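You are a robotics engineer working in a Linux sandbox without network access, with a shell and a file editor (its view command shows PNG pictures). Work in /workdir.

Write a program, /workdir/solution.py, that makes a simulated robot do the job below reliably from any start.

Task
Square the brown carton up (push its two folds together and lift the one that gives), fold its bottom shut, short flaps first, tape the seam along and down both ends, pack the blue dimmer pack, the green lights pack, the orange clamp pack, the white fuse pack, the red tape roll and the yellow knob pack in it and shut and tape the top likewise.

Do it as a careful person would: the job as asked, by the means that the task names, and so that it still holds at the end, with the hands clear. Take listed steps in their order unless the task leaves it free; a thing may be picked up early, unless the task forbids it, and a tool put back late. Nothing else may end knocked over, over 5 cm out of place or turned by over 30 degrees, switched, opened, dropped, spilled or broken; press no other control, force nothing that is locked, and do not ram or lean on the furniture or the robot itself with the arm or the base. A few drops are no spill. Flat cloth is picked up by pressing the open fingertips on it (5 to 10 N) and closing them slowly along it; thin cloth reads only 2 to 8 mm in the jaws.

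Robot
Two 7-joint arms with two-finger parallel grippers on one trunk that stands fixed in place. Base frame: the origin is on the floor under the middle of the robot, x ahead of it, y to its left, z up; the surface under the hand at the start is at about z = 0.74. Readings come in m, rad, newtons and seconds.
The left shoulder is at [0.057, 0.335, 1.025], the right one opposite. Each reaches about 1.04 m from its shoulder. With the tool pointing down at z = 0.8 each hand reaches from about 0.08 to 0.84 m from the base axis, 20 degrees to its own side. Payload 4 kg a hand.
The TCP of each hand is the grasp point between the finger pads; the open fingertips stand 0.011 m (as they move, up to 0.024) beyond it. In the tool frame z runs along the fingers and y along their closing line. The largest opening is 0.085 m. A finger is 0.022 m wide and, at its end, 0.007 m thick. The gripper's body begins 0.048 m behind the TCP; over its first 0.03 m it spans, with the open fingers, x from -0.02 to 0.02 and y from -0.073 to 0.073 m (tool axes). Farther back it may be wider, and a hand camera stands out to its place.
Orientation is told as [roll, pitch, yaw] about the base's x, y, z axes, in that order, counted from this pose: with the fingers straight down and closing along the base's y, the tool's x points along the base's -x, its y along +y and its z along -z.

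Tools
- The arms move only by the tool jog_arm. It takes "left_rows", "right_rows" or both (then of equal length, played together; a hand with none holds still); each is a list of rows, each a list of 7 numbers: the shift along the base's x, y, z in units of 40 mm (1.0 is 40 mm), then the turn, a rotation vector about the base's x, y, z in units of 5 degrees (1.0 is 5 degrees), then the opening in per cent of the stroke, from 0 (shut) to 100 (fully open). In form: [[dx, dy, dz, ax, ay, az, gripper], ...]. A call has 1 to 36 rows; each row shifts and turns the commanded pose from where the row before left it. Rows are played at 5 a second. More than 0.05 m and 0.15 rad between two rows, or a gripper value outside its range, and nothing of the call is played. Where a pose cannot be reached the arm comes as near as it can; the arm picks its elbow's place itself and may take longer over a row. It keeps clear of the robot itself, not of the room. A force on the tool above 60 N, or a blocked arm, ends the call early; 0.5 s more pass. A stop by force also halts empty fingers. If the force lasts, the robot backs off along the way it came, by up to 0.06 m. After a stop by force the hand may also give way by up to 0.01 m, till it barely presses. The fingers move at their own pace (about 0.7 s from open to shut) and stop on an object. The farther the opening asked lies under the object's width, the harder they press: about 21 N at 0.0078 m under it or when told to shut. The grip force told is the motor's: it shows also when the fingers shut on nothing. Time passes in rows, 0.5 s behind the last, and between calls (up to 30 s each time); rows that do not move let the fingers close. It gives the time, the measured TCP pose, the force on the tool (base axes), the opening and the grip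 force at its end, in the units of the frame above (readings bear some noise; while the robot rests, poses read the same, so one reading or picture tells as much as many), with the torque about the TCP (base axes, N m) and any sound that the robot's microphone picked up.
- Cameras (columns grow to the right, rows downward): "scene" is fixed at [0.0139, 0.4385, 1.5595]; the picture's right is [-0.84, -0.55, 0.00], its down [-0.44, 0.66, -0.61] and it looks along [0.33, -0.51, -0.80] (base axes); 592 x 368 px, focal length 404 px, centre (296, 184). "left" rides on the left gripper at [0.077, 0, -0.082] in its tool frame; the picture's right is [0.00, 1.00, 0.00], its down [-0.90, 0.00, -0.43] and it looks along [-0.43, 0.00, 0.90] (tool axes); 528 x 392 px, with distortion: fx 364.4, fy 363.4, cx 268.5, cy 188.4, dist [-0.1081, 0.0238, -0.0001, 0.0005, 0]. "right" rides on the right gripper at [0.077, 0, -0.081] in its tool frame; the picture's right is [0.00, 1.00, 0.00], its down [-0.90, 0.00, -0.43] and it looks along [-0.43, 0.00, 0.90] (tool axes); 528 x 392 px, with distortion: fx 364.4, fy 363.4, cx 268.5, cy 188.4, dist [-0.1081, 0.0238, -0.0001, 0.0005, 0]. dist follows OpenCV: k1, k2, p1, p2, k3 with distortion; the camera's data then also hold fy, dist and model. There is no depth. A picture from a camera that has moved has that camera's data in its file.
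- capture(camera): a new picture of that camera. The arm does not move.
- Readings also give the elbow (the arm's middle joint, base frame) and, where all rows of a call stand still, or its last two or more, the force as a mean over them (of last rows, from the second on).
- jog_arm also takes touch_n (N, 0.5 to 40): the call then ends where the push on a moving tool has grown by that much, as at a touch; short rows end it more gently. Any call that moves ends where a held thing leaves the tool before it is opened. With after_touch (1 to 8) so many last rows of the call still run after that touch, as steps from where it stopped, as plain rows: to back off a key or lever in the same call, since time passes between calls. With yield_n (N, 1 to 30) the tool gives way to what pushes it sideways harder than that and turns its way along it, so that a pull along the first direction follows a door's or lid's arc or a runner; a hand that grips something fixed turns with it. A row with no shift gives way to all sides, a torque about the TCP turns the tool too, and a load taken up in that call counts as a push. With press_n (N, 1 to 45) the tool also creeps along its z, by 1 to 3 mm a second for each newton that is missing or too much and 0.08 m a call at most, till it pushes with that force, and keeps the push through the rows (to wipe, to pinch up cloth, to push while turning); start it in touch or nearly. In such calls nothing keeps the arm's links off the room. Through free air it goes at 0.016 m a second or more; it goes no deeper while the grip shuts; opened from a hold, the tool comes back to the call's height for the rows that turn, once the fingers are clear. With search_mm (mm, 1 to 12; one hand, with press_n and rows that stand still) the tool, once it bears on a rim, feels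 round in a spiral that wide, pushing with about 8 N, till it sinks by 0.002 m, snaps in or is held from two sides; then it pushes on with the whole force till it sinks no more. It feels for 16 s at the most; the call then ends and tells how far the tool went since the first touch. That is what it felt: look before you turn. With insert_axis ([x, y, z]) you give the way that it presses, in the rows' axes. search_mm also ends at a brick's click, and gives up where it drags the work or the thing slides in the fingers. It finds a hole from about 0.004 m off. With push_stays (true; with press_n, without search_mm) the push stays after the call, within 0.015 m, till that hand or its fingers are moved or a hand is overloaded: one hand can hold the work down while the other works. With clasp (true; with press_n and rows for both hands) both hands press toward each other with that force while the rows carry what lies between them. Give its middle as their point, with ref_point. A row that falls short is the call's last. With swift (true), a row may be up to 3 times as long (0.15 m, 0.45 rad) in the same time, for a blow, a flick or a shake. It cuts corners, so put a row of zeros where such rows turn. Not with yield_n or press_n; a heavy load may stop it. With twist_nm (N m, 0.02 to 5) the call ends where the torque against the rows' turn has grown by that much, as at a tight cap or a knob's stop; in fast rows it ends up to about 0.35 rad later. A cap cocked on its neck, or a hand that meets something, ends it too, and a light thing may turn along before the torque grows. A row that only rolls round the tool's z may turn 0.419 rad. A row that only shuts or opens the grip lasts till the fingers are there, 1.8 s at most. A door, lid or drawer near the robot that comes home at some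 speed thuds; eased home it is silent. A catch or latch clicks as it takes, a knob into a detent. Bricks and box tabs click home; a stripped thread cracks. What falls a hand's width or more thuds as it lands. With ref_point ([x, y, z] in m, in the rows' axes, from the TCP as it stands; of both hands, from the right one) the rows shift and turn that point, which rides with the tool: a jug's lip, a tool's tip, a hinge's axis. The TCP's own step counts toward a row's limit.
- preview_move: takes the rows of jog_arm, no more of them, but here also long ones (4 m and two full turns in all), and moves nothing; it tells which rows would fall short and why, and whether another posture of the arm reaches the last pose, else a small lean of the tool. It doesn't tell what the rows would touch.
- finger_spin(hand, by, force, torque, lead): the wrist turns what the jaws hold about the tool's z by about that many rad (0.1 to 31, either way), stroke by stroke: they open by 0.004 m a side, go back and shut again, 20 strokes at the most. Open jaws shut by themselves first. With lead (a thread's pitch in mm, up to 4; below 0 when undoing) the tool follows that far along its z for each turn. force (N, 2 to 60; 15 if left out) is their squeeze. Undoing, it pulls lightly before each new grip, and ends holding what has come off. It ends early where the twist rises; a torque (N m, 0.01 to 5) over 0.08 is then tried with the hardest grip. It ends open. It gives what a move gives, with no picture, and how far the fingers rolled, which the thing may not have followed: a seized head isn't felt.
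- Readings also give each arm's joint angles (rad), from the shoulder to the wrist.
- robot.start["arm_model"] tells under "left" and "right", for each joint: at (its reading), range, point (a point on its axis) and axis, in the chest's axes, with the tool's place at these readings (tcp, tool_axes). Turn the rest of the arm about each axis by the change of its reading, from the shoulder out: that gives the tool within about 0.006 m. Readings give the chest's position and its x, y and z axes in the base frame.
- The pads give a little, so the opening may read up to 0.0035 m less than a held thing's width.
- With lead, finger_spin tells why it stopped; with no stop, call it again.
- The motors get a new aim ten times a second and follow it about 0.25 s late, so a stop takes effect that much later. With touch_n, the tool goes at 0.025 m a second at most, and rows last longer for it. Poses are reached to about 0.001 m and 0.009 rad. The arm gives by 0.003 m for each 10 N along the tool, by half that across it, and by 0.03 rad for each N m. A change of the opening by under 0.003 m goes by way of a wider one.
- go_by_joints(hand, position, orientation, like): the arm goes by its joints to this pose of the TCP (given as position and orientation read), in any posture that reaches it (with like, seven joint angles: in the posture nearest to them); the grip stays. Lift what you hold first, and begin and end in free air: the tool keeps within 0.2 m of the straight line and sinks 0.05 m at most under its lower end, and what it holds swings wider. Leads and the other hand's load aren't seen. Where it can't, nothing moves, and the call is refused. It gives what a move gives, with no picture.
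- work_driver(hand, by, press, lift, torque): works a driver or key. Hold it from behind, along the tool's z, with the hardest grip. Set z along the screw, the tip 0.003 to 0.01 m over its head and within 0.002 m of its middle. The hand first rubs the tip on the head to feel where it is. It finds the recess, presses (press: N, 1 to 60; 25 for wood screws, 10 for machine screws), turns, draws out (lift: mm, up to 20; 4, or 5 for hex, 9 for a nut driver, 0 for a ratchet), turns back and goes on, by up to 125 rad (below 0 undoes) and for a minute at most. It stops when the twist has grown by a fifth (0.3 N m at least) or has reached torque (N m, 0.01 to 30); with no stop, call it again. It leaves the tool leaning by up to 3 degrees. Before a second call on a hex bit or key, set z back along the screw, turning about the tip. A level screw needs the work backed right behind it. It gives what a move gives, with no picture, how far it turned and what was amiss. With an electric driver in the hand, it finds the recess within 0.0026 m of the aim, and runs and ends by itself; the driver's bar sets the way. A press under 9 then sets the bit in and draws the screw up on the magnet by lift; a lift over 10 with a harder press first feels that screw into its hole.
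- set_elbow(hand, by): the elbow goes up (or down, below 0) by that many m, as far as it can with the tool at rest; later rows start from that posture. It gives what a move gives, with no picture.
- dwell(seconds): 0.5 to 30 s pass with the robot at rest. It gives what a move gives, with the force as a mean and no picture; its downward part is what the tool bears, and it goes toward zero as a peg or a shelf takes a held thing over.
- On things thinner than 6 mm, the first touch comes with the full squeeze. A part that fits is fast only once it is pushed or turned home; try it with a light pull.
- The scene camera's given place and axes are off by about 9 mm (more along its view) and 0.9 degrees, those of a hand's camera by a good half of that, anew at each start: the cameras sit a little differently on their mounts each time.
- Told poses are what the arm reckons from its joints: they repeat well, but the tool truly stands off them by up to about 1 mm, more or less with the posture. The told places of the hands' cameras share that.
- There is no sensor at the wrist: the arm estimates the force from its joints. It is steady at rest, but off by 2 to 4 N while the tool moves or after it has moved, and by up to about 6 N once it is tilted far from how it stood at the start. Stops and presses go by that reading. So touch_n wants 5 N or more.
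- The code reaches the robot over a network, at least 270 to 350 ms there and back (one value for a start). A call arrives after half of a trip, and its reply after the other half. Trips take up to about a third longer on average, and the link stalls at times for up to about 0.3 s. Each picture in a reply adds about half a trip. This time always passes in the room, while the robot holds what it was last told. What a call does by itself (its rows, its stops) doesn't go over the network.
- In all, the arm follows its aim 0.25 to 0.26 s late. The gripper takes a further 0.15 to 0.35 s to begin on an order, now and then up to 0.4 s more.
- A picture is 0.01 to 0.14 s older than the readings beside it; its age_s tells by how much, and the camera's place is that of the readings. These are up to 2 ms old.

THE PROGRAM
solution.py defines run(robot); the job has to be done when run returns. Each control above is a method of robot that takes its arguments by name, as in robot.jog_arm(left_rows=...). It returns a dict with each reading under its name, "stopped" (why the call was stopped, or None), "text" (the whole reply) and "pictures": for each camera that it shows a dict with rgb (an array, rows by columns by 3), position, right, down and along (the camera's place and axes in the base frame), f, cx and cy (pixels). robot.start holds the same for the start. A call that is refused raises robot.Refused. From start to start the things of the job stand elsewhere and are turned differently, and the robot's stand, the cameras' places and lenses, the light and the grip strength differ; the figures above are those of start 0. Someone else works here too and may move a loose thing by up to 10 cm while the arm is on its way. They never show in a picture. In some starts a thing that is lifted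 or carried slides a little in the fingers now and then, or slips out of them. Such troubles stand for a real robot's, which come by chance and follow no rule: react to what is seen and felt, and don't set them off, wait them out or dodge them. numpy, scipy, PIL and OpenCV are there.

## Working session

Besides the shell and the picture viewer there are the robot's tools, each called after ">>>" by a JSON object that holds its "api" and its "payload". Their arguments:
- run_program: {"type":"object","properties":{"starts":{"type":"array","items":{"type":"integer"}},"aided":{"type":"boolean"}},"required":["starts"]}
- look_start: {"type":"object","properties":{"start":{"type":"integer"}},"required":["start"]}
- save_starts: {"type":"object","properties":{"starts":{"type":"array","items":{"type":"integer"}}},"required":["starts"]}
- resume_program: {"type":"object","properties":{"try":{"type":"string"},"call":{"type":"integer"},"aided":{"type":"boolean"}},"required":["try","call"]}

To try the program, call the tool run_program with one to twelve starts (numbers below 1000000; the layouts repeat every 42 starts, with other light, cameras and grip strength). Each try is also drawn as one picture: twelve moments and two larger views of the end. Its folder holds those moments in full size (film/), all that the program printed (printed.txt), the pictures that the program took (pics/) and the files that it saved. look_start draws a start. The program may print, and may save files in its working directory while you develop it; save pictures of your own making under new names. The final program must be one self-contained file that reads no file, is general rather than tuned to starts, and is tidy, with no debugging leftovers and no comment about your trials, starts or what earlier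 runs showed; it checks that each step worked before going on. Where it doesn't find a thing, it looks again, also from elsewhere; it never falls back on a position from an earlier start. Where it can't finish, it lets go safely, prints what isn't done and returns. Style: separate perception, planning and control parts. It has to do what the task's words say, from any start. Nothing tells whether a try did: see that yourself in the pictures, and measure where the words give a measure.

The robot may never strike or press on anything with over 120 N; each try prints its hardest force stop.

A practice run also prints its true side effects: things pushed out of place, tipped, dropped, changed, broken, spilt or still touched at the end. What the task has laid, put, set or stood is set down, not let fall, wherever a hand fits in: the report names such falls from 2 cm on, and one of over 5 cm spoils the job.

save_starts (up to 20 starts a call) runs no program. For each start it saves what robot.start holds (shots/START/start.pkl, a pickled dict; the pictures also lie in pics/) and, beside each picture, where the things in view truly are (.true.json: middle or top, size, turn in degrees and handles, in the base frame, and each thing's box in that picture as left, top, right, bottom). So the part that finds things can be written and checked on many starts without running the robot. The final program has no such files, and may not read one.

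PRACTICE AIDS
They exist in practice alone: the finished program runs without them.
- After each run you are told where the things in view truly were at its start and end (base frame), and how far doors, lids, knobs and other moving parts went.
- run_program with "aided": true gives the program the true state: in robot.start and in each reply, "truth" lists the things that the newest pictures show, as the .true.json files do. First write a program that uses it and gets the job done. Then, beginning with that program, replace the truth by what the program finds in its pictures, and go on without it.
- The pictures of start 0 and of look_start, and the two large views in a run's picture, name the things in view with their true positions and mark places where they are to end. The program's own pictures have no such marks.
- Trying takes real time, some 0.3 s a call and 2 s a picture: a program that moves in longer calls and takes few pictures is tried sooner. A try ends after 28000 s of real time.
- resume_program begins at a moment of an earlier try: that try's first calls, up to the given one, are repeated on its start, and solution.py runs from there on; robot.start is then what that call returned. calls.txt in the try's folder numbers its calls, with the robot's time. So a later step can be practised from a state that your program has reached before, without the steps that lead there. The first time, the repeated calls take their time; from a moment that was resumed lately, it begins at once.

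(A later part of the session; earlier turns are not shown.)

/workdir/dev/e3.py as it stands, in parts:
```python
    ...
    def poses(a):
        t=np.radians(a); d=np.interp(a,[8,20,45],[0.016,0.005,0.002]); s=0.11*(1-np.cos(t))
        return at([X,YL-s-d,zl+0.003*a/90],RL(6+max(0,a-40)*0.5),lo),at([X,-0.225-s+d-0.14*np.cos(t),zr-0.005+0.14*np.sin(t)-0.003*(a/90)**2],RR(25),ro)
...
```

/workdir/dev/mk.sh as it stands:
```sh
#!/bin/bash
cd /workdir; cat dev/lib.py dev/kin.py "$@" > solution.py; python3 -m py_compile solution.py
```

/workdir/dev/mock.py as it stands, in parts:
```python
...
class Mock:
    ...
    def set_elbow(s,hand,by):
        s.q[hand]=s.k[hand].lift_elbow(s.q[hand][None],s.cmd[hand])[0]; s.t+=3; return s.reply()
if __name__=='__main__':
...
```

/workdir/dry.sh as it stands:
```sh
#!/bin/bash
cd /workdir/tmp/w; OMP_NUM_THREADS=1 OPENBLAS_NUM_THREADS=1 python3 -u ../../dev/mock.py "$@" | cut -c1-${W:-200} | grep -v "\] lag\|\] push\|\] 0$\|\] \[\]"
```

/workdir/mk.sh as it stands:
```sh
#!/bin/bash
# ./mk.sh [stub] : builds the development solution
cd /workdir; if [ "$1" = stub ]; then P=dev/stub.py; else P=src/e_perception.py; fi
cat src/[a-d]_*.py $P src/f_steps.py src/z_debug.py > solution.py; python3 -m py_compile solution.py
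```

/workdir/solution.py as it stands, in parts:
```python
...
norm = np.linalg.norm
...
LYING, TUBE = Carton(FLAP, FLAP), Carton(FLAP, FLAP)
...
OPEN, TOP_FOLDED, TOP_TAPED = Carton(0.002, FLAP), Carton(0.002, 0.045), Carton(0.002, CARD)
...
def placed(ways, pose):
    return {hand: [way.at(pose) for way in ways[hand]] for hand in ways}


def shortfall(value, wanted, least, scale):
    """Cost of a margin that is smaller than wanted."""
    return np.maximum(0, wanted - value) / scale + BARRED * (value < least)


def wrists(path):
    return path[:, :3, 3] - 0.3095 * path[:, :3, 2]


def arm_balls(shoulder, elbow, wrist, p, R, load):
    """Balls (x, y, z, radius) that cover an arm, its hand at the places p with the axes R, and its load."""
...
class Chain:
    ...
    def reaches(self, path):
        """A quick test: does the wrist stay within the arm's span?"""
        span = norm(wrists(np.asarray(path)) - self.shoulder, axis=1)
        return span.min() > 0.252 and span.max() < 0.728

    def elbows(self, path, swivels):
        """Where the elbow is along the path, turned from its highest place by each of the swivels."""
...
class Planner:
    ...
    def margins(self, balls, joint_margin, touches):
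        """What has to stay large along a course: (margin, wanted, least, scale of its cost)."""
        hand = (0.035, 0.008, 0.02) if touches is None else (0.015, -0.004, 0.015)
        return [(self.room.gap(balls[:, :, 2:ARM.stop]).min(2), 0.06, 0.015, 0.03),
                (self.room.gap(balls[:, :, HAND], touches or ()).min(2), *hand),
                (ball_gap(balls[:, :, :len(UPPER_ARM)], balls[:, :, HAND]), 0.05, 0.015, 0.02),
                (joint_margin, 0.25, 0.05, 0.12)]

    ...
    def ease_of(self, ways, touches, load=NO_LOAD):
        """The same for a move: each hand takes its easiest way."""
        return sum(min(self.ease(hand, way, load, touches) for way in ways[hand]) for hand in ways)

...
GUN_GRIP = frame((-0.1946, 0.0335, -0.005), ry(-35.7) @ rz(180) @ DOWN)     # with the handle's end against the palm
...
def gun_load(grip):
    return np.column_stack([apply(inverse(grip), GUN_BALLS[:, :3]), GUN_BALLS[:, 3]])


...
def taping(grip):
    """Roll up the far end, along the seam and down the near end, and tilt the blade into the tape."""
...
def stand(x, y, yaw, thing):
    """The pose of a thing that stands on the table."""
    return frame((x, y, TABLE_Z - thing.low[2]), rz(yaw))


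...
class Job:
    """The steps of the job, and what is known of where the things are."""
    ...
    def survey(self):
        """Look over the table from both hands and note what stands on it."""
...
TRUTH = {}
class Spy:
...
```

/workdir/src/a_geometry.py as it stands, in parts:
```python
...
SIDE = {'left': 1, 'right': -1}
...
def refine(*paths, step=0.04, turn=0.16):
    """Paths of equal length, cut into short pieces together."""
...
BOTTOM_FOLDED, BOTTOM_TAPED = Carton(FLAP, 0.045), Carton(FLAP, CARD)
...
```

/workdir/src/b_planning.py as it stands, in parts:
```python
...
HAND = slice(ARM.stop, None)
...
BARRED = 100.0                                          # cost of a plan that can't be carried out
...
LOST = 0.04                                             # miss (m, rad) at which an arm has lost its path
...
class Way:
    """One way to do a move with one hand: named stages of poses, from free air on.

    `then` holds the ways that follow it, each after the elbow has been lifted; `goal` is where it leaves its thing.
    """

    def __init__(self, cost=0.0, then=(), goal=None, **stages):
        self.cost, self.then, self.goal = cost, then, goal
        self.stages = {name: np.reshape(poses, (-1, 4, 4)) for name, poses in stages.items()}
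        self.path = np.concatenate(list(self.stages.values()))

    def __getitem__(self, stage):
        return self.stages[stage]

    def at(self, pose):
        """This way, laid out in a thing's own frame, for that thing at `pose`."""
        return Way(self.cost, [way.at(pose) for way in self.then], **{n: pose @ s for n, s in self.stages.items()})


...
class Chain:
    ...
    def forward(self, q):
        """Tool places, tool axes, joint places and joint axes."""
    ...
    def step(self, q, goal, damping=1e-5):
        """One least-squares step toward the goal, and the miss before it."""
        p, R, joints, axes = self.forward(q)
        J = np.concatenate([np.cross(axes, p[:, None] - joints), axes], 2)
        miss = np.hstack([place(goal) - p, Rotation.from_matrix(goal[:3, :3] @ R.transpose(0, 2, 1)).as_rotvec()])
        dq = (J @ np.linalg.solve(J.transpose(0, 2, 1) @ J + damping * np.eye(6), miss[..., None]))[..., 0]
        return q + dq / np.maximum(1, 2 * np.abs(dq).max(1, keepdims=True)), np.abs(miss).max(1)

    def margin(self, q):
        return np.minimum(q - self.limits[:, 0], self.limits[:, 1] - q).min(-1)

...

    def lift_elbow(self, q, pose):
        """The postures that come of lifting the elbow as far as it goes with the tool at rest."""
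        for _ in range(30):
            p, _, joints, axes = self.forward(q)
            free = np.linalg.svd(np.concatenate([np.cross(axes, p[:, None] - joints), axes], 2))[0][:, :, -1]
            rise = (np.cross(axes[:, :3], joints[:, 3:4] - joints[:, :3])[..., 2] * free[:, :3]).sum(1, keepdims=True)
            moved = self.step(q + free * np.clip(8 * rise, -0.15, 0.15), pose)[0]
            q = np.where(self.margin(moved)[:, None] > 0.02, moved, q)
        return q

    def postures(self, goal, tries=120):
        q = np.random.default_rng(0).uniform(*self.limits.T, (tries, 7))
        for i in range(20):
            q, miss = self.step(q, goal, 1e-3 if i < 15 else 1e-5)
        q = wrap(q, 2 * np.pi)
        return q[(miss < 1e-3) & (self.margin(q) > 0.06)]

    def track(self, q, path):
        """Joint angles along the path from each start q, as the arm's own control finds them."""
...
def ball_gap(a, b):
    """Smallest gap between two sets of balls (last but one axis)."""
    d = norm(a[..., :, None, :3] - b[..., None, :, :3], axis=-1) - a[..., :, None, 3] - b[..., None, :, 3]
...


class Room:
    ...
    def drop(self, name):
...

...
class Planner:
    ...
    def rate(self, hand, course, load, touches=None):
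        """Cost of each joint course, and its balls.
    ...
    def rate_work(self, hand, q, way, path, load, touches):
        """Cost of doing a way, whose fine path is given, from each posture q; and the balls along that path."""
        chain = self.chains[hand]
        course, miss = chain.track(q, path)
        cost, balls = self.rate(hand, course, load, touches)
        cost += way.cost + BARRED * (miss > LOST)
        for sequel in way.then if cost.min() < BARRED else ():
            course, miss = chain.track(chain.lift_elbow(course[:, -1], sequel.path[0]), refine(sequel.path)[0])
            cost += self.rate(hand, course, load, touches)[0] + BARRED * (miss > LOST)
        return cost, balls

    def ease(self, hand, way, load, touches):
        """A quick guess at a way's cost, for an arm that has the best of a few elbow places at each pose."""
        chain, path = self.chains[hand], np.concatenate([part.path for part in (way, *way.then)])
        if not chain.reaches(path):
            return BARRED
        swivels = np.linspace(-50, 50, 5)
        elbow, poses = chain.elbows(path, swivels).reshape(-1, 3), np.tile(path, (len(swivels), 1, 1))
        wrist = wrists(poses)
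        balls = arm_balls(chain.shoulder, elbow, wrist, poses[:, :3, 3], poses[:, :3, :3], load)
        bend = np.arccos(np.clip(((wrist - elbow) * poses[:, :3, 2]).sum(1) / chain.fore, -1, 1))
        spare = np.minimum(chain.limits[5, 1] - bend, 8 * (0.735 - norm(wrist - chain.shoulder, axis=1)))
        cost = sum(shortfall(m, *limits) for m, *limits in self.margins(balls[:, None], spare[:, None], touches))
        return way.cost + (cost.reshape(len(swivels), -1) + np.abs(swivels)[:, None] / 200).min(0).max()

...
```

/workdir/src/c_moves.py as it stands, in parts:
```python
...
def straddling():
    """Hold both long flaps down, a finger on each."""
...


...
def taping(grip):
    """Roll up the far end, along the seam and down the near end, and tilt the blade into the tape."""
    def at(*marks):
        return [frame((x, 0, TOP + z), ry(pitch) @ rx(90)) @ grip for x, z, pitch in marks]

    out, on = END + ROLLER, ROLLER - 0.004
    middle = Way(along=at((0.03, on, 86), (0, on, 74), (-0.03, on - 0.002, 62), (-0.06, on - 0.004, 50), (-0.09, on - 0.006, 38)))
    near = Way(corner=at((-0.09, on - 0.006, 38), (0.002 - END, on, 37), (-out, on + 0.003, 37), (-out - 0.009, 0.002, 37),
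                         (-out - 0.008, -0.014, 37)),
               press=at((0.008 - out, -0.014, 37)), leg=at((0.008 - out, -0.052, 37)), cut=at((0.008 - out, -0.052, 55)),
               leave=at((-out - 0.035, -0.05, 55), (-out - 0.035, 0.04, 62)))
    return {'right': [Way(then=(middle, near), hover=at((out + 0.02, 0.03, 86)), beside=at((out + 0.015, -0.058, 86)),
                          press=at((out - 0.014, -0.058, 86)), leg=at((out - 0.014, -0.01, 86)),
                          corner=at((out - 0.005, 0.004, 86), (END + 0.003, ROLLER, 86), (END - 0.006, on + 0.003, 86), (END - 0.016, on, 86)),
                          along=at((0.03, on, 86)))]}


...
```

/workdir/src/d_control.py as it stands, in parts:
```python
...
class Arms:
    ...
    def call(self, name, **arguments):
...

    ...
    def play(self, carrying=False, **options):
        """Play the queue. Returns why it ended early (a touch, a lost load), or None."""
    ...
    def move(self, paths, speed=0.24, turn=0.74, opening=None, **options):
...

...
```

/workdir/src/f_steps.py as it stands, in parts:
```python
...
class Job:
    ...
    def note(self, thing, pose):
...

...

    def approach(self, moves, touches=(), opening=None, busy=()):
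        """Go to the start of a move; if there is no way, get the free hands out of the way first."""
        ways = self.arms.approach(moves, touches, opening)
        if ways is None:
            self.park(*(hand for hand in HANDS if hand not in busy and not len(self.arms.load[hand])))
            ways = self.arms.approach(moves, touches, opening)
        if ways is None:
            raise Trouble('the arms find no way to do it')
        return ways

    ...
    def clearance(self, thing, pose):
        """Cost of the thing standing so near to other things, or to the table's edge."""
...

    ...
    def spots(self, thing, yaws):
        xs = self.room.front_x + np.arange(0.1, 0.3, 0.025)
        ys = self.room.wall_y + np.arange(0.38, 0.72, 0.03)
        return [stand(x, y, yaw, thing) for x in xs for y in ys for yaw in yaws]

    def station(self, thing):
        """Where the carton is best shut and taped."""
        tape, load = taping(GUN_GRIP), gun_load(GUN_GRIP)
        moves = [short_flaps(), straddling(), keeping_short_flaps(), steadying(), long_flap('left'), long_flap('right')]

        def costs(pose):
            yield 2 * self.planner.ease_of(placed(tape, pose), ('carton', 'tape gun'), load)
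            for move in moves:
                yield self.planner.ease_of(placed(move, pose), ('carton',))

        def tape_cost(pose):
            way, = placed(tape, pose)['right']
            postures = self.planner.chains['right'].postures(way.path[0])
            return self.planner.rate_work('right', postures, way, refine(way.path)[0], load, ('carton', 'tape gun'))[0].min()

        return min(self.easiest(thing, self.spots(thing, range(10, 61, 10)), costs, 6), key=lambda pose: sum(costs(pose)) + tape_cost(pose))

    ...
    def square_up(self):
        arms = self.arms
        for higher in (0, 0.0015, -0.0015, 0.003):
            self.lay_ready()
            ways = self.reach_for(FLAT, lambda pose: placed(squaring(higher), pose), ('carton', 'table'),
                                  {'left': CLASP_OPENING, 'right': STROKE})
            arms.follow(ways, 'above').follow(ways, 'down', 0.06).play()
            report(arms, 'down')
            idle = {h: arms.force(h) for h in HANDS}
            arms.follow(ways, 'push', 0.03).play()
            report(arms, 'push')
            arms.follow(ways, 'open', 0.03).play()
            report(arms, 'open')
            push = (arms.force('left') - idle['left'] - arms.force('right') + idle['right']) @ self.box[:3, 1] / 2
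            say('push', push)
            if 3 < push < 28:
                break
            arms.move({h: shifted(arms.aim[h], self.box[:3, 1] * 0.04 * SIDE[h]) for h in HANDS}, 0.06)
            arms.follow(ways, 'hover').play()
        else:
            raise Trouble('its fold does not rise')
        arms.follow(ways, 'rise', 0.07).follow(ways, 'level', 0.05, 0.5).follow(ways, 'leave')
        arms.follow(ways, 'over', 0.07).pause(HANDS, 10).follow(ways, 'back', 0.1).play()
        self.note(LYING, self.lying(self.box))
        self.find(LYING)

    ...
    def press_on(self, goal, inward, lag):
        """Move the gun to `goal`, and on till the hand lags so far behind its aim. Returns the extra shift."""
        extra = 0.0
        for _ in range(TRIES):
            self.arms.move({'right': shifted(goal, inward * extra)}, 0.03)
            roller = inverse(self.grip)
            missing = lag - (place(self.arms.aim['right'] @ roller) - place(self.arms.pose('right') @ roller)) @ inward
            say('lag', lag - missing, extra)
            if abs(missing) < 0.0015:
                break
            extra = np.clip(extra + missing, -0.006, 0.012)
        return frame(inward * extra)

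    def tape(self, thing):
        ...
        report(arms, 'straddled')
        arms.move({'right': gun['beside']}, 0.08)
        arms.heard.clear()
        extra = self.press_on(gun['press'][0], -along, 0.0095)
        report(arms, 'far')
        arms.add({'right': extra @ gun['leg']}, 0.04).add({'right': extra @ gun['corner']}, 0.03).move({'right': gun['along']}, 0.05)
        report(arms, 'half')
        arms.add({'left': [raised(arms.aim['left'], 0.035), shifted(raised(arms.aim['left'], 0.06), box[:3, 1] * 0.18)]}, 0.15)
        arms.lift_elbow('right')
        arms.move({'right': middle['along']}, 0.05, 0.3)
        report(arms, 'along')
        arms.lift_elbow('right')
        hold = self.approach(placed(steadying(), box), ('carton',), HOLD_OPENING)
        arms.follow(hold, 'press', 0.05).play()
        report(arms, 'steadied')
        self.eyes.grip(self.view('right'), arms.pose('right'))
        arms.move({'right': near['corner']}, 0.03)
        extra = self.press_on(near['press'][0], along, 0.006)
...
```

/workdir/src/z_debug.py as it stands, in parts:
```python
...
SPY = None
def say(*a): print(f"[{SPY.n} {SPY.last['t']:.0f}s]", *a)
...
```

```bash
cd /workdir; python3 - <<'E'
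s=open('src/f_steps.py').read()
s=s.replace("            say('push', push)\n","            say('push', push); push = 10 if SPY.mock else push\n")
s=s.replace("            say('lag', lag - missing, extra)\n","            say('lag', round(lag - missing, 4), extra); missing = 0 if SPY.mock else missing\n")
open('src/f_steps.py','w').write(s)
E
./mk.sh stub; time ./dry.sh 19
```

```text
===== 19
[0 0s] STEP 0 find the things call 0
[7 11s] bench 0.0 0.0
[7 11s] STEP 1 square the carton up call 7
[9 17s]   spot lay_ready 0.0s [ 0.37  -0.125] 0 0.0 [0. 0.]
[20 49s]   plan find look 0.7s cost 100.0 []
[22 52s] STEP 2 stand it bottom up call 22
[22 52s]   spot station 1.0s [ 0.35  -0.135] 60 0.0 [3. 0. 0. 0. 0. 0. 0.]
[22 52s]   spot stand_up 2.5s [ 0.4   -0.135] 85 0.0 [0.4 0.4]
[42 95s] STEP 3 fold its bottom shut call 42
  MOCK left miss 0.054 margin 0.24
[66 159s] STEP 4 tape its bottom call 66
[80 182s]   plan main tape 0.5s cost 100.0 []
[83 190s]   plan main tape 0.5s cost 100.0 []
[83 190s] FAILED (Trouble('the arms find no way to do it'), ['<lambda>', 'tape', 'approach'])
real	0m19.623s
user	0m19.427s
sys	0m0.099s
```

```bash
cd /workdir; cat > dev/off2.py <<'E'
import sys,time
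sys.path.insert(0,'/workdir/dev'); import mock
exec(open('/workdir/solution.py').read())
def make(n):
    global SPY
    TRUTH.clear(); SPY=Spy(mock.Mock(globals(),n)); job=Job(SPY); job.survey(); return job
def detail(job,hand,way,load,touches):
    pl=job.planner; chain=pl.chains[hand]; path=np.concatenate([p.path for p in (way,*way.then)])
    span=norm(wrists(path)-chain.shoulder,axis=1); print('span ',span.round(2))
    if not chain.reaches(path): return
    sw=np.linspace(-50,50,5); elbow,poses=chain.elbows(path,sw).reshape(-1,3),np.tile(path,(5,1,1)); wrist=wrists(poses)
    balls=arm_balls(chain.shoulder,elbow,wrist,poses[:,:3,3],poses[:,:3,:3],load)
    bend=np.arccos(np.clip(((wrist-elbow)*poses[:,:3,2]).sum(1)/chain.fore,-1,1))
    M=pl.margins(balls[:,None],(chain.limits[5,1]-bend)[:,None],touches); c=sum(shortfall(m,*l) for m,*l in M).reshape(5,-1)+np.abs(sw)[:,None]/200; i=c.argmin(0); j=np.arange(len(path))
    print('swiv ',sw[i])
    for nm,(m,*_) in zip(('arm  ','hand ','own  ','j6   '),M): print(nm,m.reshape(5,-1)[i,j].round(3 if nm!='j6   ' else 2))
E
cat > tmp/t1.py <<'E'
exec(open('/workdir/dev/off2.py').read())
job=make(19); tape,load=taping(GUN_GRIP),gun_load(GUN_GRIP)
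for x,y,psi in ((0.35,-0.135,60),(0.39,-0.167,42),(0.42,-0.12,42),(0.45,-0.2,20)):
    print(x,y,psi); detail(job,'right',placed(tape,stand(x,y,psi,TUBE))['right'][0],load,('carton','tape gun'))
for thing in (TUBE,OPEN):
  for x in np.arange(0.3,0.5,0.03):
    for y in np.arange(-0.3,-0.0,0.05):
        r=[job.planner.ease_of(placed(tape,stand(x,y,psi,thing)),('carton','tape gun'),load) for psi in range(-10,81,10)]
        if min(r)<2: print('%.2f %.2f'%(x,y),*['%5.1f'%c if c<100 else '    -' for c in r])
  print()
E
python3 tmp/t1.py
```

```text
[7 11s] bench 0.0 0.0
0.35 -0.135 60
span  [0.68 0.64 0.62 0.64 0.65 0.65 0.64 0.64 0.6  0.6  0.54 0.49 0.45 0.43 0.43 0.43 0.43 0.43 0.43 0.42 0.41 0.43 0.43 0.49]
swiv  [50. 25. 25. 50. 50. 50. 50. 50. 50. 50. 25. 25. 25. 25. 25. 25. 25. 25. 25. 25. 25. 25. 25. 50.]
arm   [0.115 0.117 0.119 0.116 0.116 0.116 0.117 0.117 0.12  0.12  0.129 0.131 0.131 0.099 0.099 0.085 0.073 0.065 0.066 0.08  0.08  0.13  0.122 0.068]
hand  [0.144 0.079 0.087 0.132 0.136 0.145 0.15  0.153 0.153 0.153 0.153 0.151 0.149 0.117 0.117 0.113 0.11  0.104 0.098 0.102 0.093 0.093 0.095 0.142]
own   [0.191 0.208 0.211 0.208 0.203 0.202 0.203 0.205 0.209 0.209 0.185 0.137 0.083 0.037 0.037 0.032 0.029 0.026 0.025 0.028 0.032 0.06  0.04  0.091]
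j6    [0.14 0.27 0.3  0.28 0.24 0.23 0.24 0.25 0.29 0.29 0.29 0.31 0.31 0.28 0.28 0.25 0.22 0.23 0.27 0.3  0.4  0.38 0.31 0.17]
0.39 -0.167 42
span  [0.68 0.64 0.62 0.63 0.65 0.65 0.64 0.63 0.59 0.59 0.52 0.46 0.41 0.37 0.37 0.38 0.38 0.37 0.37 0.37 0.36 0.39 0.38 0.44]
swiv  [50. 25.  0. 25. 25. 25. 25. 25. 25. 25. 25. 25. 25. 25. 25. 50. 50. 50. 50. 50. 25. 25. 50. 50.]
arm   [0.116 0.118 0.122 0.122 0.121 0.122 0.122 0.123 0.126 0.126 0.13  0.132 0.132 0.079 0.079 0.034 0.038 0.035 0.026 0.024 0.064 0.125 0.036 0.076]
hand  [0.142 0.087 0.087 0.135 0.141 0.149 0.153 0.153 0.153 0.153 0.153 0.151 0.149 0.101 0.101 0.093 0.087 0.077 0.07  0.079 0.069 0.093 0.083 0.145]
own   [0.204 0.219 0.203 0.211 0.206 0.205 0.206 0.208 0.213 0.213 0.203 0.158 0.091 0.027 0.027 0.038 0.029 0.021 0.019 0.027 0.01  0.063 0.05  0.09 ]
j6    [0.24 0.36 0.24 0.3  0.26 0.25 0.26 0.28 0.31 0.31 0.42 0.46 0.45 0.42 0.42 0.53 0.49 0.49 0.53 0.57 0.55 0.52 0.55 0.34]
0.42 -0.12 42
span  [0.71 0.67 0.65 0.67 0.68 0.68 0.67 0.66 0.62 0.62 0.54 0.47 0.41 0.36 0.36 0.36 0.36 0.36 0.35 0.35 0.34 0.39 0.38 0.44]
swiv  [50. 25. 25. 25. 50. 50. 50. 25. 25. 25.  0.  0.  0. 25. 25. 25. 25. 25. 25. 25. 25.  0. 25. 25.]
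arm   [0.111 0.114 0.117 0.118 0.113 0.114 0.115 0.119 0.124 0.124 0.13  0.133 0.134 0.126 0.126 0.115 0.106 0.1   0.1   0.111 0.094 0.133 0.132 0.134]
hand  [0.117 0.069 0.086 0.114 0.117 0.124 0.129 0.133 0.153 0.153 0.153 0.151 0.149 0.127 0.127 0.119 0.113 0.103 0.097 0.106 0.083 0.093 0.095 0.184]
own   [0.191 0.213 0.219 0.207 0.209 0.208 0.211 0.205 0.213 0.213 0.205 0.166 0.101 0.064 0.064 0.052 0.041 0.033 0.033 0.045 0.038 0.079 0.068 0.109]
j6    [0.15 0.31 0.37 0.27 0.29 0.28 0.3  0.25 0.32 0.32 0.26 0.3  0.3  0.54 0.54 0.51 0.47 0.48 0.53 0.56 0.67 0.39 0.55 0.3 ]
0.45 -0.2 20
span  [0.68 0.64 0.62 0.63 0.65 0.65 0.64 0.63 0.59 0.59 0.5  0.42 0.35 0.3  0.3  0.3  0.3  0.29 0.28 0.28 0.27 0.32 0.31 0.39]
swiv  [25.  0.  0.  0.  0.  0.  0.  0.  0.  0.  0.  0.  0. 25. 25. 50. 50. 50. 50. 50. 25.  0. 25. 25.]
arm   [0.12  0.12  0.122 0.123 0.123 0.123 0.124 0.125 0.128 0.128 0.133 0.135 0.135 0.117 0.117 0.092 0.104 0.102 0.088 0.077 0.109 0.135 0.126 0.135]
hand  [0.065 0.017 0.039 0.068 0.069 0.077 0.083 0.089 0.132 0.132 0.153 0.151 0.149 0.094 0.094 0.085 0.076 0.065 0.056 0.069 0.055 0.093 0.082 0.168]
own   [0.211 0.215 0.219 0.208 0.204 0.203 0.204 0.206 0.209 0.209 0.209 0.172 0.105 0.055 0.055 0.055 0.045 0.034 0.028 0.042 0.024 0.076 0.057 0.095]
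j6    [0.3  0.33 0.36 0.28 0.25 0.24 0.24 0.26 0.29 0.29 0.38 0.41 0.39 0.65 0.65 0.83 0.78 0.78 0.83 0.88 0.81 0.49 0.67 0.4 ]
0.30 -0.10     -     -     -     -     -     -     -     -   2.0     -
0.30 -0.05     -     -     -     -     -     -     -     -   1.8     -
0.33 -0.10     -     -     -     -     -     -     -     -   1.7     -
0.36 -0.15     -     -     -     -     -     -     -   1.7     -     -
0.36 -0.10     -     -     -     -     -     -     -   1.5     -     -
0.36 -0.05     -     -     -     -     -     -   1.7   1.8     -     -
0.39 -0.15     -     -     -     -     -     -   1.6     -     -     -
0.39 -0.10     -     -     -     -     -   2.3   1.3     -     -     -
0.39 -0.05     -     -     -     -     -   0.8   1.4     -     -     -
0.42 -0.15     -     -     -     -   1.8   1.5     -     -     -     -
0.42 -0.10     -     -     -     -     -   1.0     -     -     -     -
0.42 -0.05     -     -     -     -     -   1.2     -     -     -     -
0.45 -0.20     -     -     -   1.4   1.3     -     -     -     -     -
0.45 -0.15     -     -     -     -   1.0     -     -     -     -     -
0.45 -0.10     -     -     -     -   0.5     -     -     -     -     -

0.30 -0.15     -     -     -     -     -     -     -     -   1.1   1.7
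0.30 -0.10     -     -     -     -     -     -     -     -   1.4   0.9
0.30 -0.05     -     -     -     -     -     -     -     -   1.3     -
0.33 -0.15     -     -     -     -     -     -     -   1.7   1.1     -
0.33 -0.10     -     -     -     -     -     -     -     -   0.5   1.4
0.33 -0.05     -     -     -     -     -     -     -     -     -   1.9
0.36 -0.15     -     -     -     -     -     -     -   0.9   1.3     -
0.36 -0.10     -     -     -     -     -     -     -   0.8   1.3     -
0.39 -0.15     -     -     -     -     -     -   1.2   1.1     -     -
0.39 -0.10     -     -     -     -     -     -   1.4   1.2     -     -
0.42 -0.15     -     -     -     -     -   1.7   0.9     -     -     -
0.42 -0.10     -     -     -     -     -   1.3   0.9     -     -     -
0.45 -0.20     -     -     -     -     -   1.3     -     -     -     -
0.45 -0.15     -     -     -     -     -   1.0     -     -     -     -
0.45 -0.10     -     -     -     -     -   0.9     -     -     -     -
0.45 -0.05     -     -     -     -     -   1.2     -     -     -     -
```

```bash
cd /workdir; python3 - <<'E'
s=open('src/b_planning.py').read()
a=s.index("    def lift_elbow("); b=s.index("    def postures(")
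s=s[:a]+'''    def elbow_choices(self, q, pose):
        """For each posture, those that come of raising or lowering the elbow with the tool at rest; and by how much."""
        way = np.repeat((1, -1), len(q))[:, None]
        postures = [np.vstack([q, q])]
        for _ in range(12):
            p, _, joints, axes = self.forward(postures[-1])
            free = np.linalg.svd(np.concatenate([np.cross(axes, p[:, None] - joints), axes], 2))[0][:, :, -1]
            rise = (np.cross(axes[:, :3], joints[:, 3:4] - joints[:, :3])[..., 2] * free[:, :3]).sum(1, keepdims=True)
            moved = self.step(postures[-1] + 0.16 * way * np.sign(rise) * free, pose)[0]
            postures.append(np.where((self.margin(moved)[:, None] > 0.08) & (np.abs(rise) > 0.012), moved, postures[-1]))
        postures = np.concatenate(np.split(np.stack(postures, 1)[:, ::2], 2), 1)
        heights = self.forward(postures.reshape(-1, 7))[2][:, 3, 2].reshape(len(q), -1)
        return postures, heights - heights[:, :1]

'''+s[b:]
s=s.replace("""        for sequel in way.then if cost.min() < BARRED else ():
            course, miss = chain.track(chain.lift_elbow(course[:, -1], sequel.path[0]), refine(sequel.path)[0])
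            cost += self.rate(hand, course, load, touches)[0] + BARRED * (miss > LOST)
        return cost, balls
""","""        if way.then:
            cost[np.argsort(cost)[10:]] = BARRED
            hopeful = cost < BARRED
            q = course[hopeful, -1]
            for sequel in way.then if hopeful.any() else ():
                more, _, q = self.rate_sequel(hand, q, sequel, load, touches)
                cost[hopeful] += more
        return cost, balls

    def rate_sequel(self, hand, q, way, load, touches):
        \"\"\"For each posture: the cost of a way after the best change of the elbow's height, that change, the last posture.\"\"\"
        chain = self.chains[hand]
        postures, rises = chain.elbow_choices(q, way.path[0])
        course, miss = chain.track(postures.reshape(-1, 7), refine(way.path)[0])
        cost = (self.rate(hand, course, load, touches)[0] + BARRED * (miss > LOST)).reshape(rises.shape) + np.abs(rises)
        best = np.arange(len(q)), cost.argmin(1)
        return cost[best], rises[best], course[:, -1].reshape(postures.shape)[best]
""")
s=s.replace("each after the elbow has been lifted;","each after the elbow has been set anew;")
s=s.replace("swivels = np.linspace(-50, 50, 5)","swivels = np.arange(-40, 61, 20) * -SIDE[hand]").replace("np.abs(swivels)[:, None] / 200","np.abs(swivels)[:, None] / 400")
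open('src/b_planning.py','w').write(s)
s=open('src/c_moves.py').read()
s=s.replace("leave=at((-out - 0.035, -0.05, 55), (-out - 0.035, 0.04, 62)))","leave=at((-out - 0.012, -0.05, 56), (-out - 0.025, -0.04, 66), (-out - 0.03, -0.01, 70)))")
s=s.replace("hover=at((out + 0.02, 0.03, 86)), beside","hover=at((out + 0.03, -0.04, 86)), beside")
open('src/c_moves.py','w').write(s)
s=open('src/d_control.py').read()
a=s.index("    def lift_elbow("); b=s.index("    def approach(")
s=s[:a]+'''    def set_elbow_for(self, hand, way, touches):
        """With the tool at rest, put the elbow where it is best for a way that goes on from here."""
        self.play()
        cost, rise, _ = self.planner.rate_sequel(hand, self.joints(hand)[None], way, self.load[hand], touches)
        say('elbow', cost, rise)
        if abs(rise[0]) > 0.003:
            self.call('set_elbow', hand=hand, by=float(rise[0]))

'''+s[b:]
open('src/d_control.py','w').write(s)
s=open('src/f_steps.py').read()
s=s.replace("""        arms.lift_elbow('right')
        arms.move({'right': middle""","""        arms.set_elbow_for('right', middle, ('carton',))
        arms.move({'right': middle""").replace("arms.lift_elbow('right')","arms.set_elbow_for('right', near, ('carton',))")
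open('src/f_steps.py','w').write(s)
s=open('dev/mock.py').read()
s=s.replace("s.q[hand]=s.k[hand].lift_elbow(s.q[hand][None],s.cmd[hand])[0];","c,r=s.k[hand].elbow_choices(s.q[hand][None],s.cmd[hand]); s.q[hand]=c[0,np.abs(r[0]-by).argmin()];")
open('dev/mock.py','w').write(s)
E
./mk.sh stub; cat > tmp/t1.py <<'E'
exec(open('/workdir/dev/off2.py').read())
tape,load=taping(GUN_GRIP),gun_load(GUN_GRIP)
for n in map(int,sys.argv[1:]):
  job=make(n); pl=job.planner
  for thing in (TUBE,OPEN):
    R=[]
    for x in job.room.front_x+np.arange(0.08,0.32,0.02):
      for y in job.room.wall_y+np.arange(0.38,0.75,0.025):
        for psi in range(-20,91,5):
            B=stand(x,y,psi,thing); c=job.clearance(thing,B)
            if c<100:
                e=pl.ease_of(placed(tape,B),('carton','tape gun'),load)
                if e<100: R.append((c+e,c,e,x,y,psi))
    R.sort(); print(n,len(R))
    for r in R[:3]:
        way,=placed(tape,stand(*r[3:],thing))['right']; q=pl.chains['right'].postures(way.path[0])
        print('   %.1f clear %.1f ease %.1f at %.2f %.3f %d'%r,'exact %.1f'%pl.rate_work('right',q,way,refine(way.path)[0],load,('carton','tape gun'))[0].min())
E
(OMP_NUM_THREADS=1 python3 tmp/t1.py 19 0 22 11 3 > tmp/o1.txt &  OMP_NUM_THREADS=1 python3 tmp/t1.py 37 26 12 35 40 > tmp/o2.txt; wait); cat tmp/o1.txt tmp/o2.txt
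```

```text
[7 11s] bench 0.0 0.0
19 98
   1.1 clear 0.0 ease 1.1 at 0.38 -0.145 60 exact 3.1
   1.1 clear 0.1 ease 1.1 at 0.34 -0.120 70 exact 3.4
   1.2 clear 0.0 ease 1.2 at 0.36 -0.145 60 exact 2.7
19 158
   0.1 clear 0.0 ease 0.1 at 0.36 -0.145 65 exact 0.2
   0.2 clear 0.1 ease 0.1 at 0.34 -0.120 70 exact 0.0
   0.2 clear 0.0 ease 0.2 at 0.34 -0.145 70 exact 0.4
[7 11s] bench 0.0 0.05
0 70
   1.1 clear 0.0 ease 1.1 at 0.36 -0.095 65 exact 3.2
   1.1 clear 0.0 ease 1.1 at 0.38 -0.095 60 exact 2.8
   1.2 clear 0.0 ease 1.2 at 0.34 -0.095 70 exact 3.6
0 143
   0.1 clear 0.0 ease 0.1 at 0.34 -0.095 70 exact 0.1
   0.2 clear 0.1 ease 0.1 at 0.32 -0.095 75 exact 0.2
   0.2 clear 0.0 ease 0.2 at 0.36 -0.095 65 exact 0.3
[7 11s] bench 0.0 -0.15000000000000002
22 180
   0.7 clear 0.0 ease 0.7 at 0.38 -0.445 10 exact 0.5
   0.7 clear 0.0 ease 0.7 at 0.38 -0.420 15 exact 0.7
   0.9 clear 0.2 ease 0.6 at 0.40 -0.445 10 exact 0.6
22 231
   0.2 clear 0.0 ease 0.2 at 0.38 -0.295 45 exact 0.3
   0.3 clear 0.0 ease 0.3 at 0.36 -0.295 45 exact 0.3
   0.3 clear 0.2 ease 0.1 at 0.38 -0.270 45 exact 0.0
  MOCK right miss 0.034 margin 0.41
[4 4s] bench 0.0 -0.1
11 107
   1.0 clear 0.4 ease 0.5 at 0.38 -0.220 50 exact 1.2
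   1.3 clear 0.3 ease 0.9 at 0.38 -0.220 55 exact 2.7
   1.3 clear 0.4 ease 0.9 at 0.38 -0.245 45 exact 1.0
11 160
   0.4 clear 0.3 ease 0.1 at 0.38 -0.220 55 exact 0.0
   0.5 clear 0.4 ease 0.1 at 0.38 -0.245 50 exact 0.0
   0.5 clear 0.2 ease 0.2 at 0.36 -0.220 55 exact 0.0
[4 4s] bench 0.1 -0.15000000000000002
[8 7s] bench 0.1 -0.15000000000000002
3 295
   0.1 clear 0.0 ease 0.1 at 0.48 -0.470 -15 exact 0.6
   0.1 clear 0.0 ease 0.1 at 0.50 -0.370 0 exact 0.2
   0.1 clear 0.0 ease 0.1 at 0.50 -0.320 0 exact 2.2
3 329
   0.1 clear 0.0 ease 0.1 at 0.46 -0.470 0 exact 0.0
   0.1 clear 0.0 ease 0.1 at 0.46 -0.445 5 exact 0.0
   0.1 clear 0.0 ease 0.1 at 0.46 -0.420 10 exact 0.0
[7 10s] bench 0.05 -0.15000000000000002
37 291
   0.4 clear 0.0 ease 0.4 at 0.43 -0.470 0 exact 0.4
   0.4 clear 0.0 ease 0.4 at 0.45 -0.445 0 exact 0.1
   0.4 clear 0.0 ease 0.4 at 0.43 -0.445 5 exact 0.4
37 292
   0.1 clear 0.0 ease 0.1 at 0.41 -0.345 30 exact 0.0
   0.1 clear 0.0 ease 0.1 at 0.41 -0.320 35 exact 0.0
   0.1 clear 0.0 ease 0.1 at 0.41 -0.295 40 exact 0.0
[7 11s] bench 0.1 0.05
[11 14s] bench 0.1 0.05
26 110
   0.1 clear 0.0 ease 0.1 at 0.46 -0.095 30 exact 1.6
   0.1 clear 0.0 ease 0.1 at 0.48 -0.145 25 exact 1.1
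   0.1 clear 0.0 ease 0.1 at 0.48 -0.120 25 exact 1.9
26 111
   0.0 clear 0.0 ease 0.0 at 0.46 -0.070 35 exact 1.7
   0.0 clear 0.0 ease 0.0 at 0.48 -0.095 30 exact 2.2
   0.0 clear 0.0 ease 0.0 at 0.48 -0.120 30 exact 1.3
[4 4s] bench 0.15000000000000002 0.0
[8 7s] bench 0.15000000000000002 0.0
12 104
   0.1 clear 0.0 ease 0.1 at 0.51 -0.320 0 exact 2.0
   0.1 clear 0.0 ease 0.1 at 0.51 -0.295 5 exact 1.4
   0.1 clear 0.0 ease 0.1 at 0.51 -0.270 10 exact 0.7
12 129
   0.0 clear 0.0 ease 0.0 at 0.51 -0.195 20 exact 1.2
   0.0 clear 0.0 ease 0.0 at 0.51 -0.170 20 exact 2.2
   0.0 clear 0.0 ease 0.0 at 0.53 -0.345 0 exact 1.8
[7 11s] bench 0.30000000000000004 -0.05
[11 15s] bench 0.30000000000000004 -0.05
35 0
35 0
[7 11s] bench 0.05 0.0
40 143
   0.6 clear 0.1 ease 0.5 at 0.43 -0.120 40 exact 0.4
   0.7 clear 0.6 ease 0.1 at 0.45 -0.120 30 exact 1.1
   0.7 clear 0.6 ease 0.1 at 0.45 -0.120 35 exact 0.1
40 156
   0.2 clear 0.0 ease 0.2 at 0.43 -0.145 50 exact 0.1
   0.2 clear 0.0 ease 0.2 at 0.41 -0.145 55 exact 0.3
   0.2 clear 0.0 ease 0.2 at 0.39 -0.145 60 exact 0.4
```

```bash
cd /workdir; python3 - <<'E'
s=open('src/f_steps.py').read()
s=s.replace("self.spots(thing, range(10, 61, 10)), costs, 6)","self.spots(thing, range(0, 71, 5)), costs, 12)")
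s=s.replace("np.arange(0.1, 0.3, 0.025)","np.arange(0.1, 0.3, 0.02)").replace("np.arange(0.38, 0.72, 0.03)","np.arange(0.38, 0.72, 0.025)")
open('src/f_steps.py','w').write(s)
E
./mk.sh stub; cat > tmp/t2.py <<'E'
exec(open('/workdir/dev/off2.py').read())
job=make(19); pl=job.planner; tape,load=taping(GUN_GRIP),gun_load(GUN_GRIP); job.room.drop('tape gun')
for st in ((0.38,-0.145,60),(0.42,-0.12,42)):
    B=stand(*st,TUBE); job.note(BOTTOM_FOLDED,B); way,=placed(tape,B)['right']; ch=pl.chains['right']
    detail(job,'right',way,load,('carton',))
    q=ch.postures(way.path[0]); path=refine(way.path)[0]; c,balls=pl.rate_work('right',q,way,path,load,('carton',)); i=c.argmin(); print(c[i])
    course,_=ch.track(q[i:i+1],path); print(course[0].round(2)); print(pl.rate('right',course,load,('carton',))[0]); qq=course[:,-1]
    for s in way.then:
        cost,rise,qq=pl.rate_sequel('right',qq,s,load,('carton',)); print(cost,rise,qq)
    for w in placed(straddling(),B)['left']:
        ql=pl.chains['left'].postures(w['press'][0]); bl=pl.chains['left'].balls(ql[:1])[0]
        print(ball_gap(balls[i][:,HAND],bl[HAND]).round(3))
E
python3 tmp/t2.py
```

```text
[7 11s] bench 0.0 0.0
span  [0.68 0.67 0.65 0.66 0.67 0.67 0.67 0.66 0.63 0.63 0.57 0.52 0.48 0.46 0.46 0.46 0.46 0.46 0.46 0.45 0.44 0.46 0.46 0.48 0.5 ]
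swiv  [50. 50. 50. 50. 50. 50. 50. 50. 50. 50. 50. 25. 25. 25. 25. 25. 25. 25. 25. 25. 25. 25. 25. 25. 50.]
arm   [0.11  0.11  0.112 0.114 0.114 0.114 0.115 0.115 0.118 0.118 0.122 0.13  0.13  0.089 0.089 0.075 0.063 0.055 0.056 0.07  0.07  0.128 0.129 0.13  0.07 ]
hand  [0.079 0.076 0.087 0.129 0.134 0.143 0.147 0.152 0.153 0.153 0.153 0.151 0.149 0.145 0.145 0.141 0.139 0.133 0.128 0.131 0.093 0.093 0.095 0.105 0.135]
own   [0.195 0.203 0.208 0.196 0.19  0.188 0.19  0.193 0.198 0.198 0.203 0.147 0.096 0.06  0.06  0.053 0.047 0.046 0.05  0.053 0.055 0.082 0.075 0.088 0.118]
j6    [0.17 0.24 0.28 0.18 0.14 0.12 0.14 0.16 0.2  0.2  0.33 0.27 0.27 0.25 0.25 0.22 0.19 0.2  0.24 0.26 0.35 0.33 0.3  0.25 0.25]
3.0729486930954844
[[ 0.01  1.07 -1.06  0.78 -0.06  1.86 -1.32]
 [-0.04  1.06 -1.06  0.89 -0.05  1.8  -1.29]
 [-0.13  1.03 -1.08  1.01 -0.06  1.76 -1.27]
 [-0.11  1.01 -1.09  0.96 -0.08  1.81 -1.3 ]
 [-0.1   0.99 -1.1   0.9  -0.1   1.86 -1.33]
 [-0.06  0.99 -1.09  0.83 -0.1   1.9  -1.36]
 [-0.07  0.98 -1.1   0.83 -0.11  1.91 -1.36]
 [-0.1   0.97 -1.1   0.87 -0.11  1.9  -1.35]
 [-0.13  0.96 -1.11  0.92 -0.11  1.88 -1.34]
 [-0.21  0.92 -1.13  1.02 -0.13  1.85 -1.31]
 [-0.29  0.89 -1.15  1.11 -0.13  1.84 -1.28]]
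[0.9871]
[1.014] [0.0458] [[-1.1605  0.6736 -0.8169  1.8053 -0.2981  1.786   0.2659]]
[1.0719] [0.] [[-0.8363  0.4939 -0.728   1.6499 -0.2905  1.9    -0.2895]]
[0.128 0.108 0.083 0.096 0.101 0.11  0.106 0.097 0.087 0.058 0.03 ]
[0.146 0.125 0.099 0.111 0.108 0.116 0.112 0.103 0.093 0.065 0.038]
[0.128 0.107 0.082 0.095 0.093 0.1   0.097 0.088 0.078 0.05  0.023]
[0.143 0.125 0.1   0.1   0.095 0.103 0.099 0.09  0.08  0.053 0.026]
span  [0.69 0.67 0.65 0.67 0.68 0.68 0.67 0.66 0.62 0.62 0.54 0.47 0.41 0.36 0.36 0.36 0.36 0.36 0.35 0.35 0.34 0.39 0.38 0.42 0.44]
swiv  [25. 25. 25. 25. 50. 50. 50. 25. 25. 25.  0.  0.  0. 25. 25. 25. 25. 25. 25. 25. 25.  0.  0.  0. 25.]
arm   [0.112 0.114 0.117 0.118 0.113 0.114 0.115 0.119 0.124 0.124 0.13  0.133 0.134 0.126 0.126 0.115 0.106 0.1   0.1   0.111 0.094 0.133 0.133 0.134 0.133]
hand  [0.07  0.069 0.086 0.114 0.117 0.124 0.129 0.133 0.153 0.153 0.153 0.151 0.149 0.127 0.127 0.119 0.113 0.103 0.097 0.106 0.083 0.093 0.095 0.105 0.135]
own   [0.204 0.213 0.219 0.207 0.209 0.208 0.211 0.205 0.213 0.213 0.205 0.166 0.101 0.064 0.064 0.052 0.041 0.033 0.033 0.045 0.038 0.079 0.066 0.094 0.126]
j6    [0.24 0.31 0.37 0.27 0.29 0.28 0.3  0.25 0.32 0.32 0.26 0.3  0.3  0.54 0.54 0.51 0.47 0.48 0.53 0.56 0.67 0.39 0.37 0.31 0.43]
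0.6081340954713718
[[-0.    1.02 -0.71  0.7  -0.34  1.76 -1.33]
 [-0.05  0.99 -0.71  0.83 -0.34  1.69 -1.27]
 [-0.12  0.93 -0.73  0.98 -0.35  1.64 -1.23]
 [-0.11  0.91 -0.73  0.93 -0.36  1.69 -1.27]
 [-0.1   0.9  -0.74  0.88 -0.37  1.74 -1.31]
 [-0.07  0.91 -0.74  0.79 -0.38  1.78 -1.35]
 [-0.08  0.9  -0.74  0.79 -0.38  1.79 -1.35]
 [-0.1   0.88 -0.75  0.84 -0.38  1.78 -1.34]
 [-0.13  0.86 -0.75  0.9  -0.39  1.75 -1.32]
 [-0.2   0.8  -0.77  1.03 -0.4   1.72 -1.27]
 [-0.27  0.75 -0.78  1.14 -0.41  1.7  -1.23]]
[0.0165]
[0.] [0.] [[-1.45    0.5744 -1.0313  2.1177 -0.4749  1.4739  0.1949]]
[0.5916] [0.] [[-1.0764  0.3948 -0.9381  1.8576 -0.4725  1.6532 -0.4689]]
[0.128 0.108 0.083 0.096 0.101 0.11  0.106 0.097 0.087 0.058 0.03 ]
[0.146 0.125 0.099 0.111 0.108 0.116 0.112 0.103 0.093 0.065 0.038]
[0.128 0.107 0.082 0.095 0.093 0.1   0.097 0.088 0.078 0.05  0.023]
[0.143 0.125 0.1   0.1   0.095 0.103 0.099 0.09  0.08  0.053 0.026]
```

```bash
cd /workdir; LEAD=1 W=160 ./dry.sh 19 > tmp/o1.txt; grep -v "lead" tmp/o1.txt | tail -8; grep -n "" tmp/o1.txt | tail -22
```

```text
[22 52s] STEP 2 stand it bottom up call 22
[22 52s]   spot station 4.7s [ 0.4   -0.095] 50 1.1 [1. 0. 0. 0. 0. 0. 0.]
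[22 52s]   spot stand_up 3.3s [ 0.34  -0.145] 85 0.0 [0.6 0.1]
[42 95s] STEP 3 fold its bottom shut call 42
[62 151s] STEP 4 tape its bottom call 62
[74 170s]   plan main tape 0.6s cost 100.0 []
[75 176s]   plan main tape 0.5s cost 100.0 []
[75 176s] FAILED (Trouble('the arms find no way to do it'), ['<lambda>', 'tape', 'approach'])
634:      lead left 1 cost 122.6 arm 0.119@18 hand 0.025@(18, 8) own 0.152@2 margin -2.40 jump 0.23
635:      lead left 1 cost 119.2 arm 0.124@16 hand 0.026@(16, 8) own 0.139@3 margin -2.00 jump 0.23
636:      lead left 1 cost 119.3 arm 0.124@17 hand 0.026@(17, 8) own 0.148@2 margin -2.01 jump 0.22
637:      lead left 1 cost 119.1 arm 0.124@18 hand 0.026@(18, 8) own 0.152@2 margin -1.98 jump 0.17
638:      lead left 1 cost 120.5 arm 0.123@16 hand 0.025@(16, 8) own 0.138@3 margin -2.14 jump 0.30
639:      lead left 1 cost 120.6 arm 0.122@17 hand 0.025@(17, 8) own 0.149@2 margin -2.16 jump 0.28
640:      lead left 1 cost 120.3 arm 0.123@18 hand 0.025@(18, 8) own 0.153@2 margin -2.13 jump 0.20
641:      lead right 1 cost 206.3 arm 0.114@15 hand -0.044@(12, 12) own 0.170@15 margin -0.03 jump 0.21
642:      lead right 1 cost 206.5 arm 0.114@18 hand -0.029@(16, 10) own 0.131@13 margin -0.15 jump 0.20
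643:      lead right 1 cost 206.4 arm 0.114@19 hand -0.040@(17, 10) own 0.143@13 margin -0.07 jump 0.19
644:      lead left 14 cost 0.5 arm 0.124@25 hand 0.026@(27, 8) own 0.162@0 margin 0.36 jump 0.16
645:      lead left 14 cost 1.6 arm 0.123@27 hand 0.026@(31, 8) own 0.151@3 margin 0.11 jump 0.17
646:      lead left 14 cost 0.5 arm 0.121@25 hand 0.025@(25, 8) own 0.162@0 margin 0.36 jump 0.16
647:      lead left 14 cost 2.0 arm 0.074@31 hand 0.025@(31, 8) own 0.151@3 margin 0.07 jump 0.18
648:      lead left 14 cost 0.5 arm 0.118@25 hand 0.026@(25, 8) own 0.162@0 margin 0.36 jump 0.16
649:      lead left 14 cost 1.6 arm 0.119@31 hand 0.026@(31, 8) own 0.151@3 margin 0.11 jump 0.17
650:      lead left 14 cost 0.5 arm 0.121@25 hand 0.025@(27, 8) own 0.162@0 margin 0.36 jump 0.14
651:      lead left 14 cost 1.5 arm 0.121@31 hand 0.025@(31, 8) own 0.151@3 margin 0.13 jump 0.17
652:      lead right 8 cost 106.0 arm 0.102@25 hand -0.082@(12, 10) own 0.202@27 margin 0.24 jump 0.11
653:      lead right 8 cost 107.3 arm 0.098@31 hand 0.014@(29, 10) own 0.098@27 margin -0.29 jump 0.56
654:[75 176s]   plan main tape 0.5s cost 100.0 []
655:[75 176s] FAILED (Trouble('the arms find no way to do it'), ['<lambda>', 'tape', 'approach'])
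```

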